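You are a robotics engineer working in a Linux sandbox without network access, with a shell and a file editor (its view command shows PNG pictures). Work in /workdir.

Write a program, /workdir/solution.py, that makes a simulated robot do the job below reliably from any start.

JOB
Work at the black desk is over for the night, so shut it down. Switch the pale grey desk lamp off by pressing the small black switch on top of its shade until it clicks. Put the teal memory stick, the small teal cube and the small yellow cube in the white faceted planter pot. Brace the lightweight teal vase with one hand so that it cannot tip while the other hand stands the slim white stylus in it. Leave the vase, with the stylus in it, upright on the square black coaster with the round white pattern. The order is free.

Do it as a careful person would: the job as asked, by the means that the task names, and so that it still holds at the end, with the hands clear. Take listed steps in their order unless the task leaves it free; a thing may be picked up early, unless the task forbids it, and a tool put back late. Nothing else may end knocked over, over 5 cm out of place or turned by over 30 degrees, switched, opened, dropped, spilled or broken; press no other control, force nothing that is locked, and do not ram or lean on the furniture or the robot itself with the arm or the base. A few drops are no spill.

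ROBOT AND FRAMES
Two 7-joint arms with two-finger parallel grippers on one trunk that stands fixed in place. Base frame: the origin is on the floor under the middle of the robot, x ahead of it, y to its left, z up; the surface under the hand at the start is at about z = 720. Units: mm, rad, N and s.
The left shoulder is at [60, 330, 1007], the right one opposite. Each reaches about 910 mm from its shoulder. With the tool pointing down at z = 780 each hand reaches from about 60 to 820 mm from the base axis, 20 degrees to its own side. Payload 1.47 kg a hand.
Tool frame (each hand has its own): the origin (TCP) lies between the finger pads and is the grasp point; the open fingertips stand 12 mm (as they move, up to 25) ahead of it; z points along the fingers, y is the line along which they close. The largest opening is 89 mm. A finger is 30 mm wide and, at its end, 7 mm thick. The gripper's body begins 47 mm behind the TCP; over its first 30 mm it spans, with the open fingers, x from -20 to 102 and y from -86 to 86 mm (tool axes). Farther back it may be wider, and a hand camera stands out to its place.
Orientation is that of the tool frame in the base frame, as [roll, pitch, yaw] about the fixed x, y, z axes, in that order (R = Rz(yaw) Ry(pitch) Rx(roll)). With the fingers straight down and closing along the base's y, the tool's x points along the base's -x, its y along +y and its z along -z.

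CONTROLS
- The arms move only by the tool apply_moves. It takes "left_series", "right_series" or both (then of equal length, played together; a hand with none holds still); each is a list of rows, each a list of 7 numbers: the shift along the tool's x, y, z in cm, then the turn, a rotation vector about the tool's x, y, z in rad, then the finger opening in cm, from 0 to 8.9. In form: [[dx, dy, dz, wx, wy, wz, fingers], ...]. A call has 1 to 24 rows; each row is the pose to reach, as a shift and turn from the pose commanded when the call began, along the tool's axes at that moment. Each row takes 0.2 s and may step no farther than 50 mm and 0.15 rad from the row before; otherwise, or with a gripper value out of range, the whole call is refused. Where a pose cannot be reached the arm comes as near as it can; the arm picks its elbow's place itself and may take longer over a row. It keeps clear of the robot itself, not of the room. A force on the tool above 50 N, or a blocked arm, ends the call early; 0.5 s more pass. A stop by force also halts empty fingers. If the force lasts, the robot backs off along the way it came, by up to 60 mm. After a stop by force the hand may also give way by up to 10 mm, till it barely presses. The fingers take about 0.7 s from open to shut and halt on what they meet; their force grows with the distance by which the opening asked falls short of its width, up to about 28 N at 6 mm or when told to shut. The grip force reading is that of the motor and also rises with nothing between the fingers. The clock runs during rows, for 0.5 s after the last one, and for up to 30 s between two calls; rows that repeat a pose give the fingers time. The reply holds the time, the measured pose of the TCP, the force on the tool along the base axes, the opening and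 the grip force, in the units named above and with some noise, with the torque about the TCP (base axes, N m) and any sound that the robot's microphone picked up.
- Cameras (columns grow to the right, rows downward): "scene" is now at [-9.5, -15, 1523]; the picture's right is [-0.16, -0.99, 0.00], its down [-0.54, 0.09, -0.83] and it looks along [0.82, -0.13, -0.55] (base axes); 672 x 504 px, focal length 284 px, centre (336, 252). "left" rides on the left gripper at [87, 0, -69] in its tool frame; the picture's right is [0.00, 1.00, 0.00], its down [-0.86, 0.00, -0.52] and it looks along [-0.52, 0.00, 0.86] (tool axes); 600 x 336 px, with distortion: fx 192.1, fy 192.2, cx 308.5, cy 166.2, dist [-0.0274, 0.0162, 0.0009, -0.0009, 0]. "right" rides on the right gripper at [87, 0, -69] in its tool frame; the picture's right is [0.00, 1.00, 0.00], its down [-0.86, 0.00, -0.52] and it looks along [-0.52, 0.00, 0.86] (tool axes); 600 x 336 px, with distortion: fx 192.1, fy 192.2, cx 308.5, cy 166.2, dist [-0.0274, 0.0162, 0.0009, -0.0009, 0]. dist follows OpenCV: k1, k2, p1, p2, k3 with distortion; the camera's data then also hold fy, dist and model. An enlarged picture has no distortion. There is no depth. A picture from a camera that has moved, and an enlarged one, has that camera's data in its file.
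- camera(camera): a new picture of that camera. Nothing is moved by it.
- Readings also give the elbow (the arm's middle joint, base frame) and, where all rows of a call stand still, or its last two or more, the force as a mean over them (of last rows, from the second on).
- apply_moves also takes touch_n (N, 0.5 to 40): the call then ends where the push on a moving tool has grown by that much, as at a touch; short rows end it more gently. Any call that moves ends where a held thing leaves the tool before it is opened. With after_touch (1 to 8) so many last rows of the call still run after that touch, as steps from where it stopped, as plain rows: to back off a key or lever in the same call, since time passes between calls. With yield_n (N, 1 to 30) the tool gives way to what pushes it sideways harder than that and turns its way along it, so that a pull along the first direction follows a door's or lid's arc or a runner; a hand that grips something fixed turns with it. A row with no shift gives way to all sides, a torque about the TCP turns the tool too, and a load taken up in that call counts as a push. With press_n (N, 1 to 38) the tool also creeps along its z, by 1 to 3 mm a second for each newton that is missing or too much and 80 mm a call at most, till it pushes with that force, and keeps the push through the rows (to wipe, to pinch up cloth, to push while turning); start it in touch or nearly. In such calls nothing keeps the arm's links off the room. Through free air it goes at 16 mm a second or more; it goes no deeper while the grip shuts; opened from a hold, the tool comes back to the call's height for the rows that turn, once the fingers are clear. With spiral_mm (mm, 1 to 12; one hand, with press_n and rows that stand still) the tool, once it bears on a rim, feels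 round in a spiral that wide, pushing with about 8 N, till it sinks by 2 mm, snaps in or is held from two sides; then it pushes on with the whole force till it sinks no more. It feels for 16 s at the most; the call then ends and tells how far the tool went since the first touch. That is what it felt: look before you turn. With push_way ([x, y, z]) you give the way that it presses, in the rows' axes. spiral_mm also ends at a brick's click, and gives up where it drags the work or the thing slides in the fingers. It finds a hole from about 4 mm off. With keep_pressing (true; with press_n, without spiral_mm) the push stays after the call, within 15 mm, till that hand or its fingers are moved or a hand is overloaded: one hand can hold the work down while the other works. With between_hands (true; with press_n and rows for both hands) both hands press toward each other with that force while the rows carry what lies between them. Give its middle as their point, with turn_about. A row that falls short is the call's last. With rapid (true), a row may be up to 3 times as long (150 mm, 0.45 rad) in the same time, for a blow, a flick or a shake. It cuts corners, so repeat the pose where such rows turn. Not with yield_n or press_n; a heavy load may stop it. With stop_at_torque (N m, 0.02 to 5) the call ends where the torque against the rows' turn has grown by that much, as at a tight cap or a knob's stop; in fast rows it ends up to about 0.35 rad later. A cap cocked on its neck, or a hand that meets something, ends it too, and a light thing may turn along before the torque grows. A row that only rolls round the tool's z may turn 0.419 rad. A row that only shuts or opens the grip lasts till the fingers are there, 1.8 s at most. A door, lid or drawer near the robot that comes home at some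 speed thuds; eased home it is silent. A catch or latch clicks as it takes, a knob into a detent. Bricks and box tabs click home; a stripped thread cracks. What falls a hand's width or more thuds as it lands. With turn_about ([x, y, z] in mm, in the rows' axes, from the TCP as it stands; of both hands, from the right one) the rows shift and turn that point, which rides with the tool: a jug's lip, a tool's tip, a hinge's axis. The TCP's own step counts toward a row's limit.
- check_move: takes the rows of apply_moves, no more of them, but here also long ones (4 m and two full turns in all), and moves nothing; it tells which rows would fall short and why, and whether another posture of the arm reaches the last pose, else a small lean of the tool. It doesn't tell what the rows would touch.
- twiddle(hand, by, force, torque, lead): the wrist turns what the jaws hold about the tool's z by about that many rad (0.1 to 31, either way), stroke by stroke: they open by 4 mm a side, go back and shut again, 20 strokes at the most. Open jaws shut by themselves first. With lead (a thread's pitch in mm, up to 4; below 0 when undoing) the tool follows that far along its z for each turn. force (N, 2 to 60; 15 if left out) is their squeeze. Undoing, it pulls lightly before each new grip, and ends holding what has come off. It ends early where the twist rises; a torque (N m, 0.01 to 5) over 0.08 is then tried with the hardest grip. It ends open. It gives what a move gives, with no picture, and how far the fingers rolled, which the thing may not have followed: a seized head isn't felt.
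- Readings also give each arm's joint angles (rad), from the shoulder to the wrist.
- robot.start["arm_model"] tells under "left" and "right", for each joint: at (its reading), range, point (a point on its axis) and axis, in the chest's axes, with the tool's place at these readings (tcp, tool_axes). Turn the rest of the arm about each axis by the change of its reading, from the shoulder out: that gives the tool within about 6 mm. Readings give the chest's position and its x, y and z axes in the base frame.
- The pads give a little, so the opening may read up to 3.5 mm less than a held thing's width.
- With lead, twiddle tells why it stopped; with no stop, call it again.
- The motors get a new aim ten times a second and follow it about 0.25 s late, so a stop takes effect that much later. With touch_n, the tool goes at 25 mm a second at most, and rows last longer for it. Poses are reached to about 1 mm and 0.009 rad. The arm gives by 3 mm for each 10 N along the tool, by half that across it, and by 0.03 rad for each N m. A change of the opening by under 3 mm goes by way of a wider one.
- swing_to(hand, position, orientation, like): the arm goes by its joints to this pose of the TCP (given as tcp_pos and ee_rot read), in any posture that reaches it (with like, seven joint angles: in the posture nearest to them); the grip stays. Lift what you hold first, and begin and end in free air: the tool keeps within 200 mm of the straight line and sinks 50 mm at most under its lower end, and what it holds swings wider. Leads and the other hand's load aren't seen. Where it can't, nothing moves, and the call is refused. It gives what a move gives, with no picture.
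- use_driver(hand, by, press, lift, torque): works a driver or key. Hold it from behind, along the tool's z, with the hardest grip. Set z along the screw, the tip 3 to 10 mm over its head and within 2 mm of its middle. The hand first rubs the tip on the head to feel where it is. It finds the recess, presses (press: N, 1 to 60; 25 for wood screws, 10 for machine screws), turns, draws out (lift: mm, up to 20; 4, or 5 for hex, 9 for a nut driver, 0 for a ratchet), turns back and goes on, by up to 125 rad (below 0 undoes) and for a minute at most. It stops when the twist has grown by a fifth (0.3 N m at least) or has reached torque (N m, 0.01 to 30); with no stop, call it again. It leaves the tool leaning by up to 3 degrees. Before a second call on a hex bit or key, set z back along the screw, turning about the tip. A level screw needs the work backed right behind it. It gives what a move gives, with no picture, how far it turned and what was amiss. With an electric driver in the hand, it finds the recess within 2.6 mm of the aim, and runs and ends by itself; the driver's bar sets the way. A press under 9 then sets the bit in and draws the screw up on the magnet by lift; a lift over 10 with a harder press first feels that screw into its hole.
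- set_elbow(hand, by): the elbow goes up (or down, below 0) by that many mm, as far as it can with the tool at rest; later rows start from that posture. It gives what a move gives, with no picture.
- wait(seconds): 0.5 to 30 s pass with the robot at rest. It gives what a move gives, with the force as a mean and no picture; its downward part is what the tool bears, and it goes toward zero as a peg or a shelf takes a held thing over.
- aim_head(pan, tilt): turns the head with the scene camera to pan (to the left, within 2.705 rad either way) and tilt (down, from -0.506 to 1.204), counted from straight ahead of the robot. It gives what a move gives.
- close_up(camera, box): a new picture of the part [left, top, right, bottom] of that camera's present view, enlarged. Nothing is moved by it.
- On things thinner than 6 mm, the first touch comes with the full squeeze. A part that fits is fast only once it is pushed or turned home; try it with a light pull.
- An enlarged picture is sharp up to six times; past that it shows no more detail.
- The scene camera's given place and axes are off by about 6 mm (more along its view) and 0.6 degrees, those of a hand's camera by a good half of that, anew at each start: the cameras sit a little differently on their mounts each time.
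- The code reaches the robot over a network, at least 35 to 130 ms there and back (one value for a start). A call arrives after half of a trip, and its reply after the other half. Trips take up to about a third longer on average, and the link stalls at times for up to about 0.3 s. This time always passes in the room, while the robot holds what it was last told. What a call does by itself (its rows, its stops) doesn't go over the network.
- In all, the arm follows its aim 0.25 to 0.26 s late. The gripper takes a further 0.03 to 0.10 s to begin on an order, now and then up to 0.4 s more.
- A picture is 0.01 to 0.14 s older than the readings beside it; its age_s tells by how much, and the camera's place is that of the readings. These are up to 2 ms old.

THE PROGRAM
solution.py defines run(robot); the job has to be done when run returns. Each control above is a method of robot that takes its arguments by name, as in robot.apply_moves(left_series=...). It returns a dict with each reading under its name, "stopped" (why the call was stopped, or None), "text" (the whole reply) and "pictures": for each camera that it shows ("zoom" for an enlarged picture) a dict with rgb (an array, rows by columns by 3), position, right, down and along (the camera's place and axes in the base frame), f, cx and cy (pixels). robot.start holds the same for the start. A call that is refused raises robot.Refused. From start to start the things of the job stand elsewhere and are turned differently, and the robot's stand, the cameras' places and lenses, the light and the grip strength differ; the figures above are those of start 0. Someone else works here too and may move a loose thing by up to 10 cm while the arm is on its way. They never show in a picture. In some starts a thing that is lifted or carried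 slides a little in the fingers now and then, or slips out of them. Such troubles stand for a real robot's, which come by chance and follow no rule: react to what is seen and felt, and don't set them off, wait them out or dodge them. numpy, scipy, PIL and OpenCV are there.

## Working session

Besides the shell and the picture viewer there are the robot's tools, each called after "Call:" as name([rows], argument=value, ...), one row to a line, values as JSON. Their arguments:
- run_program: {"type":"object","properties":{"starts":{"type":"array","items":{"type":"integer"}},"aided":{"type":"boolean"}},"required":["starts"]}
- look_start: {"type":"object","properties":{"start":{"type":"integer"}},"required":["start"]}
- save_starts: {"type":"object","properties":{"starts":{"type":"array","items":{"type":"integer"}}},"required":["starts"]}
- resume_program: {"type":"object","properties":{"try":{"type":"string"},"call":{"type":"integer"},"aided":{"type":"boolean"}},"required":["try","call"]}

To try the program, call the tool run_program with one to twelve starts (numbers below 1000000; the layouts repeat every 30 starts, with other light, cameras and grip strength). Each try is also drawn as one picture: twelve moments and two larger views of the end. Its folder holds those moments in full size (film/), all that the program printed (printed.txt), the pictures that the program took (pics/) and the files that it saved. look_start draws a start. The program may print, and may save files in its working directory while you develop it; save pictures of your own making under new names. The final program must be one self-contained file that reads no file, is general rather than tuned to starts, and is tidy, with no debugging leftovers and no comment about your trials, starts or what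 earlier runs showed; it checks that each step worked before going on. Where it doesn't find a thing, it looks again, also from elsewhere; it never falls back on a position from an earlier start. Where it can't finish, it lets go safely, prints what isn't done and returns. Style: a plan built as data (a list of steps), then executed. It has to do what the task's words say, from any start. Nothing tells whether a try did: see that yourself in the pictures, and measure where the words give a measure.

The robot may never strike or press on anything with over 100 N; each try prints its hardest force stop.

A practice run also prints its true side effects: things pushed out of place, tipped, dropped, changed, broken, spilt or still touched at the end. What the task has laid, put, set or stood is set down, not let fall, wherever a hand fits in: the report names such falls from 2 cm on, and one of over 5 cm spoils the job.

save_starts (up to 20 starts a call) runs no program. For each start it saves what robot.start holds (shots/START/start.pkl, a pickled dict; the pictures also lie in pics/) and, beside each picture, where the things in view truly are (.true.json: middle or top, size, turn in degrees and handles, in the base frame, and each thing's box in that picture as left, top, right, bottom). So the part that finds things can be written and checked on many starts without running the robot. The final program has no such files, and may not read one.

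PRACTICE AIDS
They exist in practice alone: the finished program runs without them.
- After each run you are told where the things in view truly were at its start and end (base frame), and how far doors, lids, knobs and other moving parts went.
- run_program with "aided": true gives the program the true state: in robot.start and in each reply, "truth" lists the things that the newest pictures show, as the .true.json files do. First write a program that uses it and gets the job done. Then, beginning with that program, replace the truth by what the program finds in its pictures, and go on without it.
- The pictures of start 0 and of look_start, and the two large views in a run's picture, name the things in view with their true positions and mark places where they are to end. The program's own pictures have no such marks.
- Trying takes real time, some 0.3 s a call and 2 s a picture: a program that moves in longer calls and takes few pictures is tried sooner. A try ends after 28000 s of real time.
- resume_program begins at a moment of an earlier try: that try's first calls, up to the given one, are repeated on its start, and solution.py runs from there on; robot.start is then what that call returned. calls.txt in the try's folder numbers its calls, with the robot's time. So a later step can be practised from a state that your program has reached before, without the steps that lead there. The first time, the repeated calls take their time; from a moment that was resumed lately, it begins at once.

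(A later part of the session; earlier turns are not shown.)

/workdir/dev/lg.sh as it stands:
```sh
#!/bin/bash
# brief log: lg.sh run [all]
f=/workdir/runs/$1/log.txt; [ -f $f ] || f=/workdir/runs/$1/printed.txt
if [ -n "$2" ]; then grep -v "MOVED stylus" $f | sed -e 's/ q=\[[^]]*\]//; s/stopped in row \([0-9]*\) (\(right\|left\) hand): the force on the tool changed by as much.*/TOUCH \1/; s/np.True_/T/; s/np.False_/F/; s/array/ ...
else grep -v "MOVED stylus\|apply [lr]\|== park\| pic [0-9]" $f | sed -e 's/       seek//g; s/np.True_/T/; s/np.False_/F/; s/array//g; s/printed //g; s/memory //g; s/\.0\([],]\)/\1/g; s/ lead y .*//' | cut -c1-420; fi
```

Call:
run_program(starts=[154,158,163,170,160,169,167,152,172,174,168,151])

```text
start 154: the program ran to its end; ended at 447 s after 160 calls; force stops 0; side effects: none; picture: runs/019_start154/film.png
truly, at the start (base frame, mm): memory stick middle [314.0, -79.0, 724.0], turned -63.0 degrees; printed planter middle [563.0, -40.0, 752.0], turned -78.0 degrees; test cube middle [311.0, 88.0, 731.0], turned -170.0 degrees; test cube middle [599.0, 47.0, 731.0], turned -21.0 degrees; printed vase middle [467.0, -217.0, 780.0], turned -17.0 degrees; stylus middle [412.0, -65.0, 724.0], turned 92.0 degrees; coaster middle [672.0, 3.0, 722.0], turned 175.0 degrees; nozzle box middle [398.0, -475.0, 1074.0], turned -86.0 degrees; masking tape roll middle [525.0, -515.0, 1080.0], turned -90.0 degrees; laptop middle [653.0, 256.0, 949.0], turned -102.0 degrees
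truly, at the end (base frame, mm): memory stick middle [563.0, -41.0, 750.0], turned -40.0 degrees; printed planter middle [563.0, -40.0, 752.0], turned -78.0 degrees; test cube middle [576.0, -45.0, 735.0], turned 72.0 degrees; printed vase middle [675.0, 6.0, 784.0], turned 56.0 degrees; stylus middle [676.0, 5.0, 811.0], turned -113.0 degrees; coaster middle [672.0, 3.0, 722.0], turned 175.0 degrees; masking tape roll middle [525.0, -515.0, 1080.0], turned -90.0 degrees; mouse middle [462.0, 311.0, 745.0], turned -104.0 degrees; laptop middle [653.0, 256.0, 949.0], turned -102.0 degrees; mouse pad middle [450.0, 263.0, 721.0], turned -101.0 degrees; magnet clip middle [612.0, 362.0, 818.0], turned -102.0 degrees; magnet clip middle [574.0, 183.0, 818.0], turned -102.0 degrees; desk up button middle [276.0, -164.0, 688.0], slid to -0.0 (shut 0.0, open 2.0); desk down button middle [276.0, -142.0, 688.0], slid to -0.0 (shut 0.0, open 2.0); snack wrapper middle [410.0, 570.0, 723.0]; laptop stand middle [673.0, 252.0, 869.0], turned -102.0 degrees
truly, parts that move: desk lamp head turns from -25 (shut) to 30 (open) degrees: 28 at the start, 28 to 30 on the way, 30 at the end; filament printer print head slides from 0 (shut) to 200 (open) mm: 0.2 at the start, 0.2 to 0.2 on the way, 0.2 at the end; desk lamp arm turns from -40 (shut) to 10 (open) degrees: -25 at the start, -25 to -23.1 on the way, -23.1 at the end; desk lamp switch slides from 0 (shut) to 2 (open) mm: -0 at the start, -0 to -0 on the way, -0 at the end; desk down button slides from 0 (shut) to 2 (open) mm: -0 at the start, -0 to -0 on the way, -0 at the end; desk up button slides from 0 (shut) to 2 (open) mm: -0 at the start, -0 to -0 on the way, -0 at the end; powered speaker volume dial turns from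 0 (shut) to 210 (open) degrees: 0 at the start, 0 to 0 on the way, 0 at the end; game console power button slides from 0 (shut) to 2 (open) mm: -0 at the start, -0 to -0 on the way, -0 at the end
Setback: the vase slides in the fingers.
The desk is shut down.

start 158: the program ran to its end; ended at 352 s after 135 calls; force stops 0; side effects: none; picture: runs/019_start158/film.png
truly, at the start (base frame, mm): memory stick middle [408.0, -46.0, 724.0], turned -123.0 degrees; printed planter middle [619.0, -120.0, 752.0], turned 96.0 degrees; test cube middle [380.0, -141.0, 731.0], turned -35.0 degrees; test cube middle [456.0, -210.0, 731.0], turned 135.0 degrees; printed vase middle [316.0, -245.0, 780.0], turned 87.0 degrees; stylus middle [302.0, -14.0, 724.0], turned 85.0 degrees; coaster middle [640.0, -237.0, 722.0], turned 174.0 degrees; nozzle box middle [398.0, -525.0, 1074.0], turned -86.0 degrees; masking tape roll middle [525.0, -565.0, 1080.0], turned -90.0 degrees; laptop middle [653.0, 206.0, 949.0], turned -102.0 degrees
truly, at the end (base frame, mm): memory stick middle [617.0, -120.0, 772.0], turned -120.0 degrees; printed planter middle [618.0, -120.0, 752.0], turned 95.0 degrees; test cube middle [618.0, -119.0, 757.0], turned 140.0 degrees; printed vase middle [644.0, -239.0, 784.0], turned 67.0 degrees; stylus middle [645.0, -245.0, 811.0], turned -93.0 degrees; coaster middle [640.0, -237.0, 722.0], turned 174.0 degrees; nozzle box middle [398.0, -525.0, 1074.0], turned -86.0 degrees; masking tape roll middle [525.0, -565.0, 1080.0], turned -90.0 degrees; mouse middle [462.0, 261.0, 745.0], turned -104.0 degrees; laptop middle [653.0, 206.0, 949.0], turned -102.0 degrees; magnet clip middle [612.0, 312.0, 818.0], turned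 -102.0 degrees; mouse pad middle [450.0, 213.0, 721.0], turned -101.0 degrees; desk up button middle [276.0, -214.0, 688.0], slid to -0.0 (shut 0.0, open 2.0); snack wrapper middle [410.0, 520.0, 723.0]; magnet clip middle [574.0, 133.0, 818.0], turned -102.0 degrees; desk down button middle [276.0, -192.0, 688.0], slid to -0.0 (shut 0.0, open 2.0)
truly, parts that move: desk lamp head turns from -25 (shut) to 30 (open) degrees: 28 at the start, 28 to 28 on the way, 28 at the end; desk lamp arm turns from -40 (shut) to 10 (open) degrees: -25 at the start, -25 to -25 on the way, -25 at the end; filament printer print head slides from 0 (shut) to 200 (open) mm: 0.2 at the start, 0.2 to 0.2 on the way, 0.2 at the end; desk lamp switch slides from 0 (shut) to 2 (open) mm: -0 at the start, -0 to -0 on the way, -0 at the end; desk down button slides from 0 (shut) to 2 (open) mm: -0 at the start, -0 to -0 on the way, -0 at the end; desk up button slides from 0 (shut) to 2 (open) mm: -0 at the start, -0 to -0 on the way, -0 at the end; powered speaker volume dial turns from 0 (shut) to 210 (open) degrees: 0 at the start, 0 to 0 on the way, 0 at the end; game console power button slides from 0 (shut) to 2 (open) mm: -0 at the start, -0 to -0 on the way, -0 at the end
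Setback: the stylus is not to be seen in the vase.
The desk is shut down.

start 163: the program ran to its end; ended at 360 s after 129 calls; force stops 0; side effects: none; picture: runs/019_start163/film.png
truly, at the start (base frame, mm): memory stick middle [409.0, 57.0, 724.0], turned 135.0 degrees; printed planter middle [675.0, 0.0, 752.0], turned 5.0 degrees; test cube middle [249.0, -50.0, 731.0], turned 27.0 degrees; test cube middle [340.0, -15.0, 731.0], turned 133.0 degrees; printed vase middle [532.0, -245.0, 780.0], turned -53.0 degrees; stylus middle [362.0, -211.0, 724.0], turned 111.0 degrees; coaster middle [523.0, -51.0, 722.0], turned 23.0 degrees; nozzle box middle [348.0, -475.0, 1074.0], turned -86.0 degrees; masking tape roll middle [475.0, -515.0, 1080.0], turned -90.0 degrees; laptop middle [603.0, 256.0, 949.0], turned -102.0 degrees; laptop lid middle [708.0, 234.0, 1131.0], turned to 113.0 degrees (shut 0.0, open 130.0); filament printer power button middle [528.0, -680.0, 1089.0], slid to -0.0 (shut 0.0, open 2.0); filament printer print head middle [709.0, -495.0, 1331.0], slid to 0.2 (shut 0.0, open 200.0)
truly, at the end (base frame, mm): memory stick middle [662.0, -6.0, 750.0], turned 178.0 degrees; printed planter middle [675.0, -2.0, 752.0], turned 5.0 degrees; test cube middle [691.0, 1.0, 757.0], turned -174.0 degrees; printed vase middle [523.0, -49.0, 784.0], turned -32.0 degrees; stylus middle [523.0, -55.0, 811.0], turned -80.0 degrees; coaster middle [523.0, -51.0, 722.0], turned 23.0 degrees; nozzle box middle [348.0, -475.0, 1074.0], turned -86.0 degrees; masking tape roll middle [475.0, -515.0, 1080.0], turned -90.0 degrees; laptop middle [603.0, 256.0, 949.0], turned -102.0 degrees; mouse middle [412.0, 311.0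, 745.0], turned -104.0 degrees; magnet clip middle [562.0, 362.0, 818.0], turned -102.0 degrees; magnet clip middle [524.0, 183.0, 818.0], turned -102.0 degrees; mouse pad middle [400.0, 263.0, 721.0], turned -101.0 degrees; laptop lid middle [708.0, 234.0, 1131.0], turned to 113.0 degrees (shut 0.0, open 130.0); laptop stand middle [623.0, 252.0, 869.0], turned -102.0 degrees; snack wrapper middle [360.0, 570.0, 723.0]
truly, parts that move: laptop lid turns from 0 (shut) to 130 (open) degrees: 113 at the start, 113 to 113 on the way, 113 at the end; filament printer power button slides from 0 (shut) to 2 (open) mm: -0 at the start, -0 to -0 on the way, -0 at the end; filament printer print head slides from 0 (shut) to 200 (open) mm: 0.2 at the start, 0.2 to 0.2 on the way, 0.2 at the end; desk lamp head turns from -25 (shut) to 30 (open) degrees: 28 at the start, 28 to 29 on the way, 29 at the end; desk lamp arm turns from -40 (shut) to 10 (open) degrees: -25 at the start, -25 to -24.3 on the way, -24.3 at the end; desk lamp switch slides from 0 (shut) to 2 (open) mm: -0 at the start, -0 to -0 on the way, -0 at the end; desk down button slides from 0 (shut) to 2 (open) mm: -0 at the start, -0 to -0 on the way, -0 at the end; desk up button slides from 0 (shut) to 2 (open) mm: -0 at the start, -0 to -0 on the way, -0 at the end
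The desk is shut down.

start 170: the program ran to its end; ended at 427 s after 152 calls; force stops 0; side effects: none; picture: runs/019_start170/film.png
truly, at the start (base frame, mm): memory stick middle [247.0, -15.0, 724.0], turned 161.0 degrees; printed planter middle [405.0, -69.0, 752.0], turned -91.0 degrees; test cube middle [374.0, 11.0, 731.0], turned -13.0 degrees; test cube middle [385.0, -213.0, 731.0], turned -42.0 degrees; printed vase middle [477.0, -309.0, 780.0], turned -85.0 degrees; stylus middle [315.0, -156.0, 724.0], turned 176.0 degrees; coaster middle [536.0, -115.0, 722.0], turned -5.0 degrees; nozzle box middle [348.0, -525.0, 1074.0], turned -86.0 degrees; masking tape roll middle [475.0, -565.0, 1080.0], turned -90.0 degrees; laptop middle [603.0, 206.0, 949.0], turned -102.0 degrees; laptop lid middle [708.0, 184.0, 1131.0], turned to 113.0 degrees (shut 0.0, open 130.0); filament printer print head middle [709.0, -545.0, 1331.0], slid to 0.2 (shut 0.0, open 200.0)
truly, at the end (base frame, mm): memory stick middle [405.0, -69.0, 772.0], turned 130.0 degrees; printed planter middle [405.0, -69.0, 752.0], turned -91.0 degrees; test cube middle [406.0, -68.0, 757.0], turned -70.0 degrees; printed vase middle [536.0, -114.0, 784.0], turned -46.0 degrees; stylus middle [540.0, -110.0, 811.0], turned 41.0 degrees; coaster middle [536.0, -115.0, 722.0], turned -5.0 degrees; nozzle box middle [348.0, -525.0, 1074.0], turned -86.0 degrees; laptop middle [603.0, 206.0, 949.0], turned -102.0 degrees; magnet clip middle [562.0, 312.0, 818.0], turned -102.0 degrees; mouse middle [412.0, 261.0, 745.0], turned -104.0 degrees; masking tape roll middle [475.0, -565.0, 1080.0], turned -90.0 degrees; mouse pad middle [400.0, 213.0, 721.0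], turned -101.0 degrees; magnet clip middle [524.0, 133.0, 818.0], turned -102.0 degrees; snack wrapper middle [360.0, 520.0, 723.0]; printed jug middle [357.0, -850.0, 1165.0], turned -90.0 degrees; laptop lid middle [708.0, 184.0, 1131.0], turned to 113.0 degrees (shut 0.0, open 130.0)
truly, parts that move: laptop lid turns from 0 (shut) to 130 (open) degrees: 113 at the start, 113 to 113 on the way, 113 at the end; filament printer print head slides from 0 (shut) to 200 (open) mm: 0.2 at the start, 0.2 to 0.2 on the way, 0.2 at the end; desk lamp head turns from -25 (shut) to 30 (open) degrees: 28 at the start, 28 to 28.4 on the way, 28.4 at the end; desk lamp switch slides from 0 (shut) to 2 (open) mm: -0 at the start, -0 to -0 on the way, -0 at the end; desk lamp arm turns from -40 (shut) to 10 (open) degrees: -25 at the start, -25 to -24.1 on the way, -24.1 at the end; desk down button slides from 0 (shut) to 2 (open) mm: -0 at the start, -0 to -0 on the way, -0 at the end; desk up button slides from 0 (shut) to 2 (open) mm: -0 at the start, -0 to -0 on the way, -0 at the end; powered speaker volume dial turns from 0 (shut) to 210 (open) degrees: 0 at the start, 0 to 0 on the way, 0 at the end
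Setback: the right hand did not arrive: None.
The desk is shut down.

start 160: the program ran to its end; ended at 371 s after 133 calls; force stops 0; side effects: none; picture: runs/019_start160/film.png
truly, at the start (base frame, mm): memory stick middle [312.0, 47.0, 724.0], turned -84.0 degrees; printed planter middle [475.0, -61.0, 752.0], turned 86.0 degrees; test cube middle [350.0, 11.0, 731.0], turned -109.0 degrees; test cube middle [308.0, -133.0, 731.0], turned 4.0 degrees; printed vase middle [567.0, -289.0, 780.0], turned -18.0 degrees; stylus middle [394.0, -105.0, 724.0], turned 98.0 degrees; coaster middle [640.0, -160.0, 722.0], turned -90.0 degrees; nozzle box middle [398.0, -525.0, 1074.0], turned -86.0 degrees; masking tape roll middle [525.0, -565.0, 1080.0], turned -90.0 degrees; laptop middle [653.0, 206.0, 949.0], turned -102.0 degrees
truly, at the end (base frame, mm): memory stick middle [474.0, -60.0, 772.0], turned -39.0 degrees; printed planter middle [475.0, -61.0, 752.0], turned 86.0 degrees; test cube middle [474.0, -61.0, 757.0], turned -20.0 degrees; printed vase middle [642.0, -157.0, 784.0], turned 36.0 degrees; stylus middle [640.0, -151.0, 811.0], turned 110.0 degrees; coaster middle [640.0, -160.0, 722.0], turned -90.0 degrees; nozzle box middle [398.0, -525.0, 1074.0], turned -86.0 degrees; masking tape roll middle [525.0, -565.0, 1080.0], turned -90.0 degrees; mouse middle [462.0, 261.0, 745.0], turned -104.0 degrees; laptop middle [653.0, 206.0, 949.0], turned -102.0 degrees; magnet clip middle [612.0, 312.0, 818.0], turned -102.0 degrees; mouse pad middle [450.0, 213.0, 721.0], turned -101.0 degrees; desk up button middle [276.0, -214.0, 688.0], slid to -0.0 (shut 0.0, open 2.0); magnet clip middle [574.0, 133.0,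 818.0], turned -102.0 degrees; snack wrapper middle [410.0, 520.0, 723.0]; desk down button middle [276.0, -192.0, 688.0], slid to -0.0 (shut 0.0, open 2.0)
truly, parts that move: desk lamp head turns from -25 (shut) to 30 (open) degrees: 28 at the start, 28 to 28 on the way, 28 at the end; filament printer print head slides from 0 (shut) to 200 (open) mm: 0.2 at the start, 0.2 to 0.2 on the way, 0.2 at the end; desk lamp arm turns from -40 (shut) to 10 (open) degrees: -25 at the start, -25.1 to -25 on the way, -25.1 at the end; desk lamp switch slides from 0 (shut) to 2 (open) mm: -0 at the start, -0 to -0 on the way, -0 at the end; powered speaker volume dial turns from 0 (shut) to 210 (open) degrees: 0 at the start, 0 to 0 on the way, 0 at the end; desk down button slides from 0 (shut) to 2 (open) mm: -0 at the start, -0 to -0 on the way, -0 at the end; desk up button slides from 0 (shut) to 2 (open) mm: -0 at the start, -0 to -0 on the way, -0 at the end; game console power button slides from 0 (shut) to 2 (open) mm: -0 at the start, -0 to -0 on the way, -0 at the end
Setback: the right hand did not arrive: stopped in row 5 (right hand): the held thing left the tool; the commanded pose is now the
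The desk is shut down.

start 169: the program ran to its end; ended at 395 s after 138 calls; force stops 1, the hardest at 50 N; side effects: none; picture: runs/019_start169/film.png
truly, at the start (base frame, mm): memory stick middle [390.0, 66.0, 724.0], turned 43.0 degrees; printed planter middle [465.0, -21.0, 752.0], turned 79.0 degrees; test cube middle [335.0, 86.0, 731.0], turned -75.0 degrees; test cube middle [542.0, -24.0, 731.0], turned 104.0 degrees; printed vase middle [516.0, -174.0, 780.0], turned -16.0 degrees; stylus middle [374.0, -63.0, 724.0], turned -75.0 degrees; coaster middle [643.0, -65.0, 722.0], turned -93.0 degrees; nozzle box middle [398.0, -475.0, 1074.0], turned -86.0 degrees; masking tape roll middle [525.0, -515.0, 1080.0], turned -90.0 degrees; laptop middle [653.0, 256.0, 949.0], turned -102.0 degrees
truly, at the end (base frame, mm): memory stick middle [467.0, -22.0, 772.0], turned -40.0 degrees; printed planter middle [464.0, -21.0, 752.0], turned 80.0 degrees; test cube middle [462.0, -22.0, 757.0], turned 90.0 degrees; printed vase middle [646.0, -64.0, 784.0], turned 64.0 degrees; stylus middle [648.0, -66.0, 811.0], turned -106.0 degrees; coaster middle [643.0, -65.0, 722.0], turned -93.0 degrees; nozzle box middle [398.0, -475.0, 1074.0], turned -86.0 degrees; masking tape roll middle [525.0, -515.0, 1080.0], turned -90.0 degrees; mouse middle [462.0, 311.0, 745.0], turned -104.0 degrees; laptop middle [653.0, 256.0, 949.0], turned -102.0 degrees; mouse pad middle [450.0, 263.0, 721.0], turned -101.0 degrees; magnet clip middle [574.0, 183.0, 818.0], turned -102.0 degrees; magnet clip middle [612.0, 362.0, 818.0], turned -102.0 degrees; snack wrapper middle [410.0, 570.0, 723.0]; laptop stand middle [673.0, 252.0, 869.0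], turned -102.0 degrees; laptop lid middle [758.0, 234.0, 1131.0], turned to 113.0 degrees (shut 0.0, open 130.0)
truly, parts that move: desk lamp head turns from -25 (shut) to 30 (open) degrees: 28 at the start, 28 to 29.2 on the way, 29.2 at the end; filament printer print head slides from 0 (shut) to 200 (open) mm: 0.2 at the start, 0.2 to 0.2 on the way, 0.2 at the end; desk lamp arm turns from -40 (shut) to 10 (open) degrees: -25 at the start, -25 to -24 on the way, -24 at the end; desk lamp switch slides from 0 (shut) to 2 (open) mm: -0 at the start, -0 to -0 on the way, -0 at the end; desk down button slides from 0 (shut) to 2 (open) mm: -0 at the start, -0 to -0 on the way, -0 at the end; desk up button slides from 0 (shut) to 2 (open) mm: -0 at the start, -0 to -0 on the way, -0 at the end; powered speaker volume dial turns from 0 (shut) to 210 (open) degrees: 0 at the start, 0 to 0 on the way, 0 at the end; game console power button slides from 0 (shut) to 2 (open) mm: -0 at the start, -0 to -0 on the way, -0 at the end
The desk is shut down.

start 167: the program ran to its end; ended at 419 s after 152 calls; force stops 0; side effects: none; picture: runs/019_start167/film.png
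truly, at the start (base frame, mm): memory stick middle [439.0, -76.0, 724.0], turned -170.0 degrees; printed planter middle [437.0, -9.0, 752.0], turned -102.0 degrees; test cube middle [342.0, 91.0, 731.0], turned -26.0 degrees; test cube middle [622.0, -17.0, 731.0], turned -99.0 degrees; printed vase middle [482.0, -176.0, 780.0], turned -109.0 degrees; stylus middle [339.0, -89.0, 724.0], turned 109.0 degrees; coaster middle [698.0, 8.0, 722.0], turned -90.0 degrees; nozzle box middle [398.0, -475.0, 1074.0], turned -86.0 degrees; masking tape roll middle [525.0, -515.0, 1080.0], turned -90.0 degrees; laptop middle [653.0, 256.0, 949.0], turned -102.0 degrees
truly, at the end (base frame, mm): memory stick middle [439.0, -11.0, 772.0], turned 90.0 degrees; printed planter middle [438.0, -11.0, 752.0], turned -103.0 degrees; test cube middle [438.0, -10.0, 757.0], turned -120.0 degrees; printed vase middle [704.0, 9.0, 784.0], turned 31.0 degrees; stylus middle [704.0, 15.0, 811.0], turned 90.0 degrees; coaster middle [698.0, 8.0, 722.0], turned -90.0 degrees; nozzle box middle [398.0, -475.0, 1074.0], turned -86.0 degrees; masking tape roll middle [525.0, -515.0, 1080.0], turned -90.0 degrees; desk up button middle [276.0, -164.0, 688.0], slid to -0.0 (shut 0.0, open 2.0); desk down button middle [276.0, -142.0, 688.0], slid to -0.0 (shut 0.0, open 2.0); laptop middle [653.0, 256.0, 949.0], turned -102.0 degrees; laptop lid middle [758.0, 234.0, 1131.0], turned to 113.0 degrees (shut 0.0, open 130.0)
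truly, parts that move: desk lamp head turns from -25 (shut) to 30 (open) degrees: 28 at the start, 28 to 28 on the way, 28 at the end; filament printer print head slides from 0 (shut) to 200 (open) mm: 0.2 at the start, 0.2 to 0.2 on the way, 0.2 at the end; desk lamp arm turns from -40 (shut) to 10 (open) degrees: -25 at the start, -25.2 to -25 on the way, -25.2 at the end; desk lamp switch slides from 0 (shut) to 2 (open) mm: -0 at the start, -0 to -0 on the way, -0 at the end; desk down button slides from 0 (shut) to 2 (open) mm: -0 at the start, -0 to -0 on the way, -0 at the end; desk up button slides from 0 (shut) to 2 (open) mm: -0 at the start, -0 to -0 on the way, -0 at the end; powered speaker volume dial turns from 0 (shut) to 210 (open) degrees: 0 at the start, 0 to 0 on the way, 0 at the end; game console power button slides from 0 (shut) to 2 (open) mm: -0 at the start, -0 to -0 on the way, -0 at the end
Setback: the memory stick is not to be seen where it was.
The desk is shut down.

start 152: the program ran to its end; ended at 371 s after 139 calls; force stops 0; side effects: none; picture: runs/019_start152/film.png
truly, at the start (base frame, mm): memory stick middle [309.0, -105.0, 724.0], turned 67.0 degrees; printed planter middle [536.0, -49.0, 752.0], turned -96.0 degrees; test cube middle [353.0, 34.0, 731.0], turned 85.0 degrees; test cube middle [426.0, -157.0, 731.0], turned 168.0 degrees; printed vase middle [340.0, -306.0, 780.0], turned -172.0 degrees; stylus middle [404.0, -10.0, 724.0], turned -98.0 degrees; coaster middle [590.0, -160.0, 722.0], turned -90.0 degrees; nozzle box middle [348.0, -525.0, 1074.0], turned -86.0 degrees; masking tape roll middle [475.0, -565.0, 1080.0], turned -90.0 degrees; laptop middle [603.0, 206.0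, 949.0], turned -102.0 degrees; laptop lid middle [708.0, 184.0, 1131.0], turned to 113.0 degrees (shut 0.0, open 130.0); filament printer print head middle [709.0, -545.0, 1331.0], slid to 0.2 (shut 0.0, open 200.0)
truly, at the end (base frame, mm): memory stick middle [527.0, -48.0, 750.0], turned 156.0 degrees; printed planter middle [536.0, -49.0, 752.0], turned -96.0 degrees; test cube middle [548.0, -46.0, 735.0], turned 157.0 degrees; printed vase middle [596.0, -159.0, 784.0], turned -155.0 degrees; stylus middle [599.0, -163.0, 811.0], turned -39.0 degrees; coaster middle [590.0, -160.0, 722.0], turned -90.0 degrees; nozzle box middle [348.0, -525.0, 1074.0], turned -86.0 degrees; masking tape roll middle [475.0, -565.0, 1080.0], turned -90.0 degrees; laptop middle [603.0, 206.0, 949.0], turned -102.0 degrees; magnet clip middle [562.0, 312.0, 818.0], turned -102.0 degrees; mouse middle [412.0, 261.0, 745.0], turned -104.0 degrees; mouse pad middle [400.0, 213.0, 721.0], turned -101.0 degrees; magnet clip middle [524.0, 133.0, 818.0], turned -102.0 degrees; snack wrapper middle [360.0, 520.0, 723.0]; desk up button middle [226.0, -214.0, 688.0], slid to -0.0 (shut 0.0, open 2.0); desk down button middle [226.0, -192.0, 688.0], slid to -0.0 (shut 0.0, open 2.0)
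truly, parts that move: laptop lid turns from 0 (shut) to 130 (open) degrees: 113 at the start, 112.8 to 113 on the way, 112.8 at the end; filament printer print head slides from 0 (shut) to 200 (open) mm: 0.2 at the start, 0.2 to 0.2 on the way, 0.2 at the end; desk lamp head turns from -25 (shut) to 30 (open) degrees: 28 at the start, 28 to 28.1 on the way, 28.1 at the end; desk lamp switch slides from 0 (shut) to 2 (open) mm: -0 at the start, -0 to -0 on the way, -0 at the end; desk lamp arm turns from -40 (shut) to 10 (open) degrees: -25 at the start, -25.1 to -25 on the way, -25.1 at the end; desk down button slides from 0 (shut) to 2 (open) mm: -0 at the start, -0 to -0 on the way, -0 at the end; desk up button slides from 0 (shut) to 2 (open) mm: -0 at the start, -0 to -0 on the way, -0 at the end; powered speaker volume dial turns from 0 (shut) to 210 (open) degrees: 0 at the start, 0 to 0 on the way, 0 at the end
Setback: the stylus is not to be seen in the vase.
The desk is shut down.

start 172: the program ran to its end; ended at 387 s after 143 calls; force stops 0; side effects: none; picture: runs/019_start172/film.png
truly, at the start (base frame, mm): memory stick middle [382.0, -222.0, 724.0], turned -2.0 degrees; printed planter middle [585.0, -146.0, 752.0], turned -154.0 degrees; test cube middle [269.0, -219.0, 731.0], turned 26.0 degrees; test cube middle [519.0, -275.0, 731.0], turned 126.0 degrees; printed vase middle [406.0, -316.0, 780.0], turned -59.0 degrees; stylus middle [330.0, -134.0, 724.0], turned 159.0 degrees; coaster middle [590.0, -260.0, 722.0], turned -90.0 degrees; nozzle box middle [348.0, -625.0, 1074.0], turned -86.0 degrees; masking tape roll middle [475.0, -665.0, 1080.0], turned -90.0 degrees; desk lamp head middle [748.0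, -269.0, 1303.0], turned to 28.0 degrees (shut -25.0, open 30.0)
truly, at the end (base frame, mm): memory stick middle [595.0, -139.0, 750.0], turned 19.0 degrees; printed planter middle [586.0, -143.0, 752.0], turned -155.0 degrees; printed vase middle [592.0, -257.0, 784.0], turned -17.0 degrees; stylus middle [597.0, -254.0, 811.0], turned -150.0 degrees; coaster middle [590.0, -260.0, 722.0], turned -90.0 degrees; nozzle box middle [348.0, -625.0, 1074.0], turned -86.0 degrees; snack wrapper middle [360.0, 420.0, 723.0]; magnet clip middle [562.0, 212.0, 818.0], turned -102.0 degrees; mouse middle [412.0, 161.0, 745.0], turned -104.0 degrees; laptop middle [603.0, 106.0, 949.0], turned -102.0 degrees; masking tape roll middle [475.0, -665.0, 1080.0], turned -90.0 degrees; mouse pad middle [400.0, 113.0, 721.0], turned -101.0 degrees; magnet clip middle [524.0, 33.0, 818.0], turned -102.0 degrees; desk lamp head middle [748.0, -269.0, 1303.0], turned to 28.3 degrees (shut -25.0, open 30.0); keyboard keypad zero key middle [614.0, 408.0, 733.0], slid to -0.0 (shut 0.0, open 2.0); banana middle [367.0, 646.0, 738.0]
truly, parts that move: desk lamp head turns from -25 (shut) to 30 (open) degrees: 28 at the start, 28 to 28.3 on the way, 28.3 at the end; desk lamp switch slides from 0 (shut) to 2 (open) mm: -0 at the start, -0 to -0 on the way, -0 at the end; desk lamp arm turns from -40 (shut) to 10 (open) degrees: -25 at the start, -25 to -25 on the way, -25 at the end; filament printer print head slides from 0 (shut) to 200 (open) mm: 0.2 at the start, 0.2 to 0.2 on the way, 0.2 at the end; desk down button slides from 0 (shut) to 2 (open) mm: -0 at the start, -0 to -0 on the way, -0 at the end; desk up button slides from 0 (shut) to 2 (open) mm: -0 at the start, -0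 to -0 on the way, -0 at the end; powered speaker volume dial turns from 0 (shut) to 210 (open) degrees: 0 at the start, 0 to 0 on the way, 0 at the end; laptop power button slides from 0 (shut) to 2 (open) mm: -0 at the start, -0 to -0 on the way, -0 at the end
Setback: the right hand did not arrive: stopped in row 4 (right hand): the held thing left the tool; the commanded pose is now the
The desk is shut down.

start 174: the program ran to its end; ended at 359 s after 133 calls; force stops 0; side effects: none; picture: runs/019_start174/film.png
truly, at the start (base frame, mm): memory stick middle [399.0, -77.0, 724.0], turned -119.0 degrees; printed planter middle [505.0, -124.0, 752.0], turned -176.0 degrees; test cube middle [457.0, -49.0, 731.0], turned 68.0 degrees; test cube middle [658.0, -52.0, 731.0], turned -99.0 degrees; printed vase middle [485.0, -261.0, 780.0], turned -22.0 degrees; stylus middle [323.0, -101.0, 724.0], turned -76.0 degrees; coaster middle [640.0, -160.0, 722.0], turned -90.0 degrees; nozzle box middle [398.0, -525.0, 1074.0], turned -86.0 degrees; masking tape roll middle [525.0, -565.0, 1080.0], turned -90.0 degrees; laptop middle [653.0, 206.0, 949.0], turned -102.0 degrees
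truly, at the end (base frame, mm): memory stick middle [504.0, -122.0, 772.0], turned -121.0 degrees; printed planter middle [504.0, -124.0, 752.0], turned -176.0 degrees; test cube middle [502.0, -123.0, 757.0], turned -50.0 degrees; printed vase middle [641.0, -163.0, 784.0], turned -22.0 degrees; stylus middle [647.0, -163.0, 811.0], turned 5.0 degrees; coaster middle [640.0, -160.0, 722.0], turned -90.0 degrees; nozzle box middle [398.0, -525.0, 1074.0], turned -86.0 degrees; masking tape roll middle [525.0, -565.0, 1080.0], turned -90.0 degrees; desk up button middle [276.0, -214.0, 688.0], slid to -0.0 (shut 0.0, open 2.0); desk down button middle [276.0, -192.0, 688.0], slid to -0.0 (shut 0.0, open 2.0); laptop middle [653.0, 206.0, 949.0], turned -102.0 degrees
truly, parts that move: desk lamp head turns from -25 (shut) to 30 (open) degrees: 28 at the start, 28 to 28 on the way, 28 at the end; filament printer print head slides from 0 (shut) to 200 (open) mm: 0.2 at the start, 0.2 to 0.2 on the way, 0.2 at the end; desk lamp switch slides from 0 (shut) to 2 (open) mm: -0 at the start, -0 to -0 on the way, -0 at the end; desk lamp arm turns from -40 (shut) to 10 (open) degrees: -25 at the start, -25.2 to -25 on the way, -25.2 at the end; powered speaker volume dial turns from 0 (shut) to 210 (open) degrees: 0 at the start, 0 to 0 on the way, 0 at the end; desk down button slides from 0 (shut) to 2 (open) mm: -0 at the start, -0 to -0 on the way, -0 at the end; desk up button slides from 0 (shut) to 2 (open) mm: -0 at the start, -0 to -0 on the way, -0 at the end; game console power button slides from 0 (shut) to 2 (open) mm: -0 at the start, -0 to -0 on the way, -0 at the end
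The desk is shut down.

start 168: the program ran to its end; ended at 360 s after 132 calls; force stops 0; side effects: none; picture: runs/019_start168/film.png
truly, at the start (base frame, mm): memory stick middle [282.0, -5.0, 724.0], turned 76.0 degrees; printed planter middle [331.0, -95.0, 752.0], turned 90.0 degrees; test cube middle [403.0, -78.0, 731.0], turned 5.0 degrees; test cube middle [378.0, -35.0, 731.0], turned -99.0 degrees; printed vase middle [510.0, -278.0, 780.0], turned -78.0 degrees; stylus middle [367.0, -271.0, 724.0], turned -110.0 degrees; coaster middle [553.0, -136.0, 722.0], turned 162.0 degrees; nozzle box middle [348.0, -525.0, 1074.0], turned -86.0 degrees; masking tape roll middle [475.0, -565.0, 1080.0], turned -90.0 degrees; laptop middle [603.0, 206.0, 949.0], turned -102.0 degrees; laptop lid middle [708.0, 184.0, 1131.0], turned to 113.0 degrees (shut 0.0, open 130.0); filament printer print head middle [709.0, -545.0, 1331.0], slid to 0.2 (shut 0.0, open 200.0)
truly, at the end (base frame, mm): memory stick middle [332.0, -92.0, 772.0], turned 49.0 degrees; printed planter middle [331.0, -95.0, 752.0], turned 91.0 degrees; test cube middle [331.0, -94.0, 735.0], turned 11.0 degrees; test cube middle [330.0, -93.0, 757.0], turned -81.0 degrees; printed vase middle [554.0, -135.0, 784.0], turned 82.0 degrees; stylus middle [559.0, -132.0, 811.0], turned -138.0 degrees; coaster middle [553.0, -136.0, 722.0], turned 162.0 degrees; nozzle box middle [348.0, -525.0, 1074.0], turned -86.0 degrees; laptop middle [603.0, 206.0, 949.0], turned -102.0 degrees; magnet clip middle [562.0, 312.0, 818.0], turned -102.0 degrees; mouse middle [412.0, 261.0, 745.0], turned -104.0 degrees; mouse pad middle [400.0, 213.0, 721.0], turned -101.0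 degrees; magnet clip middle [524.0, 133.0, 818.0], turned -102.0 degrees; snack wrapper middle [360.0, 520.0, 723.0]; desk up button middle [226.0, -214.0, 688.0], slid to -0.0 (shut 0.0, open 2.0); desk down button middle [226.0, -192.0, 688.0], slid to -0.0 (shut 0.0, open 2.0)
truly, parts that move: laptop lid turns from 0 (shut) to 130 (open) degrees: 113 at the start, 113 to 113 on the way, 113 at the end; filament printer print head slides from 0 (shut) to 200 (open) mm: 0.2 at the start, 0.2 to 0.2 on the way, 0.2 at the end; desk lamp head turns from -25 (shut) to 30 (open) degrees: 28 at the start, 28 to 28.1 on the way, 28.1 at the end; desk lamp switch slides from 0 (shut) to 2 (open) mm: -0 at the start, -0 to -0 on the way, -0 at the end; desk lamp arm turns from -40 (shut) to 10 (open) degrees: -25 at the start, -25.1 to -25 on the way, -25.1 at the end; desk down button slides from 0 (shut) to 2 (open) mm: -0 at the start, -0 to -0 on the way, -0 at the end; desk up button slides from 0 (shut) to 2 (open) mm: -0 at the start, -0 to -0 on the way, -0 at the end; powered speaker volume dial turns from 0 (shut) to 210 (open) degrees: 0 at the start, 0 to 0 on the way, 0 at the end
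The desk is shut down.

start 151: the program ran to its end; ended at 381 s after 143 calls; force stops 0; side effects: none; picture: runs/019_start151/film.png
truly, at the start (base frame, mm): memory stick middle [410.0, 7.0, 724.0], turned -169.0 degrees; printed planter middle [493.0, -87.0, 752.0], turned 86.0 degrees; test cube middle [296.0, 39.0, 731.0], turned 56.0 degrees; test cube middle [273.0, -181.0, 731.0], turned 144.0 degrees; printed vase middle [405.0, -209.0, 780.0], turned 83.0 degrees; stylus middle [296.0, -44.0, 724.0], turned -171.0 degrees; coaster middle [590.0, -160.0, 722.0], turned -90.0 degrees; nozzle box middle [348.0, -525.0, 1074.0], turned -86.0 degrees; masking tape roll middle [475.0, -565.0, 1080.0], turned -90.0 degrees; laptop middle [603.0, 206.0, 949.0], turned -102.0 degrees; laptop lid middle [708.0, 184.0, 1131.0], turned to 113.0 degrees (shut 0.0, open 130.0); filament printer print head middle [709.0, -545.0, 1331.0], slid to 0.2 (shut 0.0, open 200.0)
truly, at the end (base frame, mm): memory stick middle [494.0, -89.0, 772.0], turned -19.0 degrees; printed planter middle [492.0, -88.0, 752.0], turned 86.0 degrees; test cube middle [492.0, -89.0, 757.0], turned 71.0 degrees; printed vase middle [591.0, -160.0, 784.0], turned 124.0 degrees; stylus middle [595.0, -163.0, 811.0], turned -41.0 degrees; coaster middle [590.0, -160.0, 722.0], turned -90.0 degrees; nozzle box middle [348.0, -525.0, 1074.0], turned -86.0 degrees; masking tape roll middle [475.0, -565.0, 1080.0], turned -90.0 degrees; laptop middle [603.0, 206.0, 949.0], turned -102.0 degrees; magnet clip middle [562.0, 312.0, 818.0], turned -102.0 degrees; mouse middle [412.0, 261.0, 745.0], turned -104.0 degrees; mouse pad middle [400.0, 213.0, 721.0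], turned -101.0 degrees; magnet clip middle [524.0, 133.0, 818.0], turned -102.0 degrees; snack wrapper middle [360.0, 520.0, 723.0]; desk up button middle [226.0, -214.0, 688.0], slid to -0.0 (shut 0.0, open 2.0); desk down button middle [226.0, -192.0, 688.0], slid to -0.0 (shut 0.0, open 2.0)
truly, parts that move: laptop lid turns from 0 (shut) to 130 (open) degrees: 113 at the start, 113 to 113 on the way, 113 at the end; filament printer print head slides from 0 (shut) to 200 (open) mm: 0.2 at the start, 0.2 to 0.2 on the way, 0.2 at the end; desk lamp head turns from -25 (shut) to 30 (open) degrees: 28 at the start, 28 to 28.3 on the way, 28.3 at the end; desk lamp arm turns from -40 (shut) to 10 (open) degrees: -25 at the start, -26.7 to -25 on the way, -26.7 at the end; desk lamp switch slides from 0 (shut) to 2 (open) mm: -0 at the start, -0 to -0 on the way, -0 at the end; desk down button slides from 0 (shut) to 2 (open) mm: -0 at the start, -0 to -0 on the way, -0 at the end; desk up button slides from 0 (shut) to 2 (open) mm: -0 at the start, -0 to -0 on the way, -0 at the end; powered speaker volume dial turns from 0 (shut) to 210 (open) degrees: 0 at the start, 0 to 0 on the way, 0 at the end
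The desk is shut down.
```

```bash
cd /workdir; dev/lg.sh 019_start169 all 260 | grep -n -i -B8 -A6 "above 50\|force on the tool\|N;" | cut -c1-260 | head -60; echo; for s in 154 151 163; do dev/lg.sh 019_start$s all 200 | sed -n '/== switch/,/lamp_glow.*0\.[0-7]/p' | tail -9 | cut -c1-200; done
```

```text
18-    >> align_desk (([ 750.7, -146.8, 1424. ]), ([ 281.3, -296.7,    0. ]), ([0., 0., 0.]), [])
19-  [12] t=20.2 (3+4s) apply r5 [719.9, -158.1, 1460.2] F=[0.3, -0.2, -0.4] w=40.0  
20-       posture off by 0.21
21-  [13] t=21.4 (0+2s) apply r1 [719.7, -158.1, 1460.1] F=[0.2, 0.35, -0.01] w=0.0  
22-  [14] camera right pic 7
23-    >> lamp_glow 0.855
24-  [15] t=22.6 (0+2s) apply r3 [728.7, -154.1, 1438.6] F=[-0.3, 1.2, 0.6] w=0.0  
25-  [16] t=26.3 (0+8s) apply r20 [731.8, -150.4, 1431.7] F=[-0.5, 1.2, 2.1] w=0.0 TOUCH 16
26:  [17] t=27.2 (0+6s) apply r4 [732.5, -150.6, 1431.9] F=[-1.1, 0.3, 3.2] w=0.0 stopped in row 2 (right hand): the force on the tool passed its limit at 50 N (the readings are from after the ['stops so far: 1, the hardest at 50 N']
27-  [18] t=28.5 (0+3s) apply r4 [722.6, -159.2, 1458.7] F=[0.3, 0.5, 0.0] w=0.0  ['stops so far: 1, the hardest at 50 N']
28-  [19] camera right pic 8
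29-    >> lamp_glow 0.622
30-== park left
31-== park right
32-  [20] t=34.6 (2+7s) apply r18 [326.5, -329.7, 1232.2] F=[-0.9, -0.4, 0.0] w=0.0  ['stops so far: 1, the hardest at 50 N']

  [13] t=20.3 (0+3s) apply r1 [720.0, -158.7, 1457.5] F=[-0.15, -0.22, 0.0] w=0.0  
  [14] camera right pic 7
    >> lamp_glow 0.928
  [15] t=21.7 (0+3s) apply r3 [728.7, -154.2, 1437.3] F=[0.1, -0.2, 0.0] w=0.0  
  [16] t=25.0 (0+11s) apply r21 [730.2, -153.3, 1431.2] F=[-0.8, 0.1, 2.8] w=0.0 TOUCH 14
  [17] t=26.4 (0+8s) apply r4 [726.9, -155.6, 1440.0] F=[0.7, 0.2, 0.5] w=0.0  
  [18] t=27.6 (0+3s) apply r2 [720.9, -159.4, 1458.5] F=[-0.6, -0.2, 0.8] w=0.0  
  [19] camera right pic 8
    >> lamp_glow 0.706
  [13] t=22.9 (0+2s) apply r1 [669.7, -211.2, 1456.1] F=[0.09, 0.11, 0.06] w=0.0  
  [14] camera right pic 7
    >> lamp_glow 0.917
  [15] t=24.4 (0+2s) apply r3 [678.9, -204.2, 1434.9] F=[-0.1, 1.0, -0.1] w=0.0  
  [16] t=27.2 (0+6s) apply r19 [680.7, -202.6, 1428.9] F=[0.0, 0.0, -0.2] w=0.0 TOUCH 12
  [17] t=29.3 (0+3s) apply r4 [677.0, -205.8, 1438.7] F=[-0.2, 0.1, 0.2] w=0.0  
  [18] t=30.3 (0+2s) apply r2 [669.3, -208.8, 1457.4] F=[1.1, -0.1, 0.5] w=0.0  
  [19] camera right pic 8
    >> lamp_glow 0.697
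  [13] t=22.6 (0+3s) apply r1 [671.8, -159.4, 1456.8] F=[0.27, 0.07, -0.1] w=0.1  
  [14] camera right pic 7
    >> lamp_glow 0.82
  [15] t=23.9 (0+3s) apply r3 [678.8, -156.0, 1438.1] F=[-0.6, 0.7, 0.0] w=0.1  
  [16] t=27.3 (0+10s) apply r22 [682.1, -153.7, 1430.3] F=[-1.1, 0.2, 1.6] w=0.1 TOUCH 14
  [17] t=28.8 (0+5s) apply r4 [678.4, -155.7, 1438.9] F=[0.0, -0.5, -0.6] w=0.1  
  [18] t=30.0 (0+6s) apply r3 [671.5, -160.3, 1457.8] F=[0.1, 0.3, 0.7] w=0.1  
  [19] camera right pic 8
    >> lamp_glow 0.637
```

```bash
cd /workdir; for s in 154 170 160 172; do echo "#### $s"; dev/lg.sh 019_start$s all 170 | grep -B7 -A12 "^Setback" | grep -v "== park"; done
```

```text
#### 154
  [128] camera right pic 31
       seek planter 0.49       seek vase 0.83    >> glance vase [339.0, -51.0] 0
  [129] t=374.8 (2+3s) apply r5 [339.5, -50.6, 809.5] F=[0.3, -0.2, -0.1] w=88.9  
  [130] t=376.2 (0+2s) apply r4 [339.0, -49.0, 787.7] F=[0.4, 0.6, 0.1] w=88.9  
  [131] t=377.7 (0+4s) apply r1 [339.1, -49.1, 787.9] F=[0.0, 0.15, 0.12] w=82.9  
  [132] t=378.9 (0+3s) apply r3 [340.2, -47.7, 806.6] F=[-0.1, 0.2, -0.2] w=82.9  
  [133] t=381.9 (0+9s) apply r9 [516.9, -123.5, 806.0] F=[-0.6, 0.1, 1.8] w=73.0  
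Setback: the vase slides in the fingers.
== recover
== put_vase_aside
  [134] t=382.7 (0+3s) apply r1 [516.9, -123.5, 806.0] F=[-0.42, -0.18, 2.18] w=73.0  
  [135] t=383.9 (0+4s) apply r13 [516.9, -123.5, 806.0] F=[0.0, 0.7, 0.6] w=73.0 TOUCH 3
  [136] t=384.9 (0+3s) apply r1 [517.0, -123.5, 805.9] F=[-0.11, 0.13, 0.09] w=88.7  
  [137] t=387.5 (0+4s) apply r10 [493.7, -71.0, 868.2] F=[0.7, -1.1, -0.1] w=88.7  
  [138] t=388.8 (0+1s) apply r1 [493.7, -71.2, 867.5] F=[0.01, -0.03, 0.07] w=39.8  
  [139] t=393.3 (1+5s) apply r13 [327.5, -333.1, 1229.7] F=[0.2, 1.3, 1.0] w=39.8  
  [140] close_up scene pic 32
       seek vase 0.81       seek planter 0.95       seek coaster 0.83       seek stylus -0.02       seek yellow cube 0.27       seek teal cube 0.31       seek memory stic
#### 170
  [52] t=139.2 (5+7s) apply r9 [327.9, -328.6, 1053.0] F=[-0.3, 0.3, 0.4] w=29.3  
  [53] close_up scene pic 18
       seek vase 0.98       seek planter 0.90       seek coaster 0.98       seek stylus 1.00       seek yellow cube 0.27       seek teal cube 0.61       seek memory stick
== stow memory stick
== pick memory stick  
== pick memory stick  
  [54] t=155.6 (53+23s) apply r11 [268.8, 27.7, 812.7] F=[0.0, 0.4, -0.7] w=40.0  
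Setback: the right hand did not arrive: None.
== recover
  [55] t=156.6 (0+3s) apply r1 [267.7, 27.4, 812.0] F=[0.12, -0.14, 0.11] w=48.0  
  [56] t=158.5 (0+3s) apply r6 [275.6, 54.8, 892.0] F=[0.3, -0.2, 1.2] w=48.0  
  [57] t=163.0 (2+8s) apply r12 [330.6, -330.9, 1049.6] F=[-0.2, 1.1, 0.3] w=48.0  
  [58] close_up scene pic 19
       seek vase 0.98       seek planter 0.90       seek coaster 0.98       seek stylus 1.00       seek yellow cube 0.27       seek teal cube 0.61       seek memory stick
== stow memory stick
== pick memory stick  
== pick memory stick  
  [59] t=179.8 (26+28s) apply r11 [263.1, 29.6, 816.6] F=[-0.6, 0.7, 0.1] w=39.9  
#### 160
       seek planter 0.23       seek vase 0.96    >> glance vase [567.0, -288.0] 0
  [75] t=219.1 (5+6s) apply r6 [565.9, -284.9, 807.5] F=[0.5, -0.4, -0.5] w=88.9  
  [76] t=220.5 (0+3s) apply r4 [566.1, -284.9, 786.1] F=[-0.2, 0.0, -0.3] w=88.9  
  [77] t=222.0 (0+7s) apply r1 [565.8, -285.3, 785.7] F=[-0.01, 0.13, 0.14] w=83.3  
  [78] t=223.2 (0+7s) apply r3 [564.9, -285.6, 805.3] F=[0.2, -1.1, -0.9] w=83.3  
  [79] t=224.6 (0+5s) apply r4 [496.7, -268.5, 805.4] F=[0.4, 0.5, -0.4] w=83.3  
  [80] t=226.6 (0+8s) apply r5 [398.2, -241.7, 807.1] F=[-0.4, 0.2, 1.0] w=0.1 stopped in row 5 (right hand): the held thing left the tool; the commanded pose is now the 
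Setback: the right hand did not arrive: stopped in row 5 (right hand): the held thing left the tool; the commanded pose is now the measured one.
== recover
  [81] t=228.0 (0+3s) apply r1 [398.1, -241.7, 807.1] F=[0.12, -0.16, -0.14] w=88.6  
  [82] t=229.8 (0+4s) apply r6 [378.0, -180.8, 850.7] F=[-0.6, 0.5, 0.0] w=88.6  
  [83] t=231.4 (0+3s) apply r1 [378.2, -180.8, 850.7] F=[-0.21, 0.08, -0.06] w=40.2  
  [84] t=236.0 (2+9s) apply r7 [332.9, -330.9, 1049.8] F=[-0.1, -0.3, -0.4] w=40.2  
  [85] close_up scene pic 24
       seek vase 0.99       seek planter 0.96       seek coaster 0.97       seek stylus 0.98       seek yellow cube 0.30       seek teal cube 0.42       seek memory stick
== stand_stylus
== pick stylus  
  [86] t=258.0 (53+36s) apply r24 [384.4, -36.8, 834.7] F=[-0.5, -1.0, 0.5] w=27.2  
#### 172
  [85] camera right pic 24
       seek vase 0.09       seek planter 0.15       seek stylus 1.00    >> glance stylus [331.0, -133.0] 159 lead y [28.0, 31.0, 28.0, 21.0, 19.0, 13.0, 6.0]
  [86] t=240.8 (11+5s) apply r4 [397.2, -157.6, 763.4] F=[-0.4, -0.1, 0.6] w=26.7  
  [87] t=243.1 (0+7s) apply r8 [393.8, -155.5, 747.8] F=[-0.4, 0.9, -0.1] w=26.7 TOUCH 8
  [88] t=243.9 (0+2s) apply r1 [394.0, -155.7, 749.2] F=[-0.9, -0.7, 0.2] w=26.7  
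  [89] t=245.2 (0+4s) apply r1 [394.0, -155.6, 749.4] F=[0.0, 0.1, 0.08] w=8.5  
  [90] t=246.5 (0+6s) apply r4 [392.8, -156.3, 768.3] F=[0.5, 0.1, 1.4] w=0.0 stopped in row 4 (right hand): the held thing left the tool; the commanded pose is now the m
Setback: the right hand did not arrive: stopped in row 4 (right hand): the held thing left the tool; the commanded pose is now the measured one.
== recover
  [91] t=247.4 (0+7s) apply r1 [392.6, -156.6, 767.4] F=[-0.21, 0.24, 0.09] w=8.3  
  [92] t=249.2 (0+3s) apply r6 [404.5, -161.6, 851.2] F=[0.1, -0.6, 0.3] w=8.3  
  [93] t=252.8 (2+6s) apply r7 [331.5, -331.7, 1050.4] F=[0.0, -0.3, -0.6] w=8.3  
  [94] close_up scene pic 25
       seek vase 0.98       seek planter 0.92       seek coaster 0.99       seek stylus 0.97       seek yellow cube 0.38       seek teal cube 0.44       seek memory stick
== stand_stylus
== pick stylus  
  [95] t=272.9 (25+30s) apply r8 [402.0, -147.4, 822.8] F=[0.0, 0.7, 0.2] w=26.8  
  [96] camera right pic 26
```

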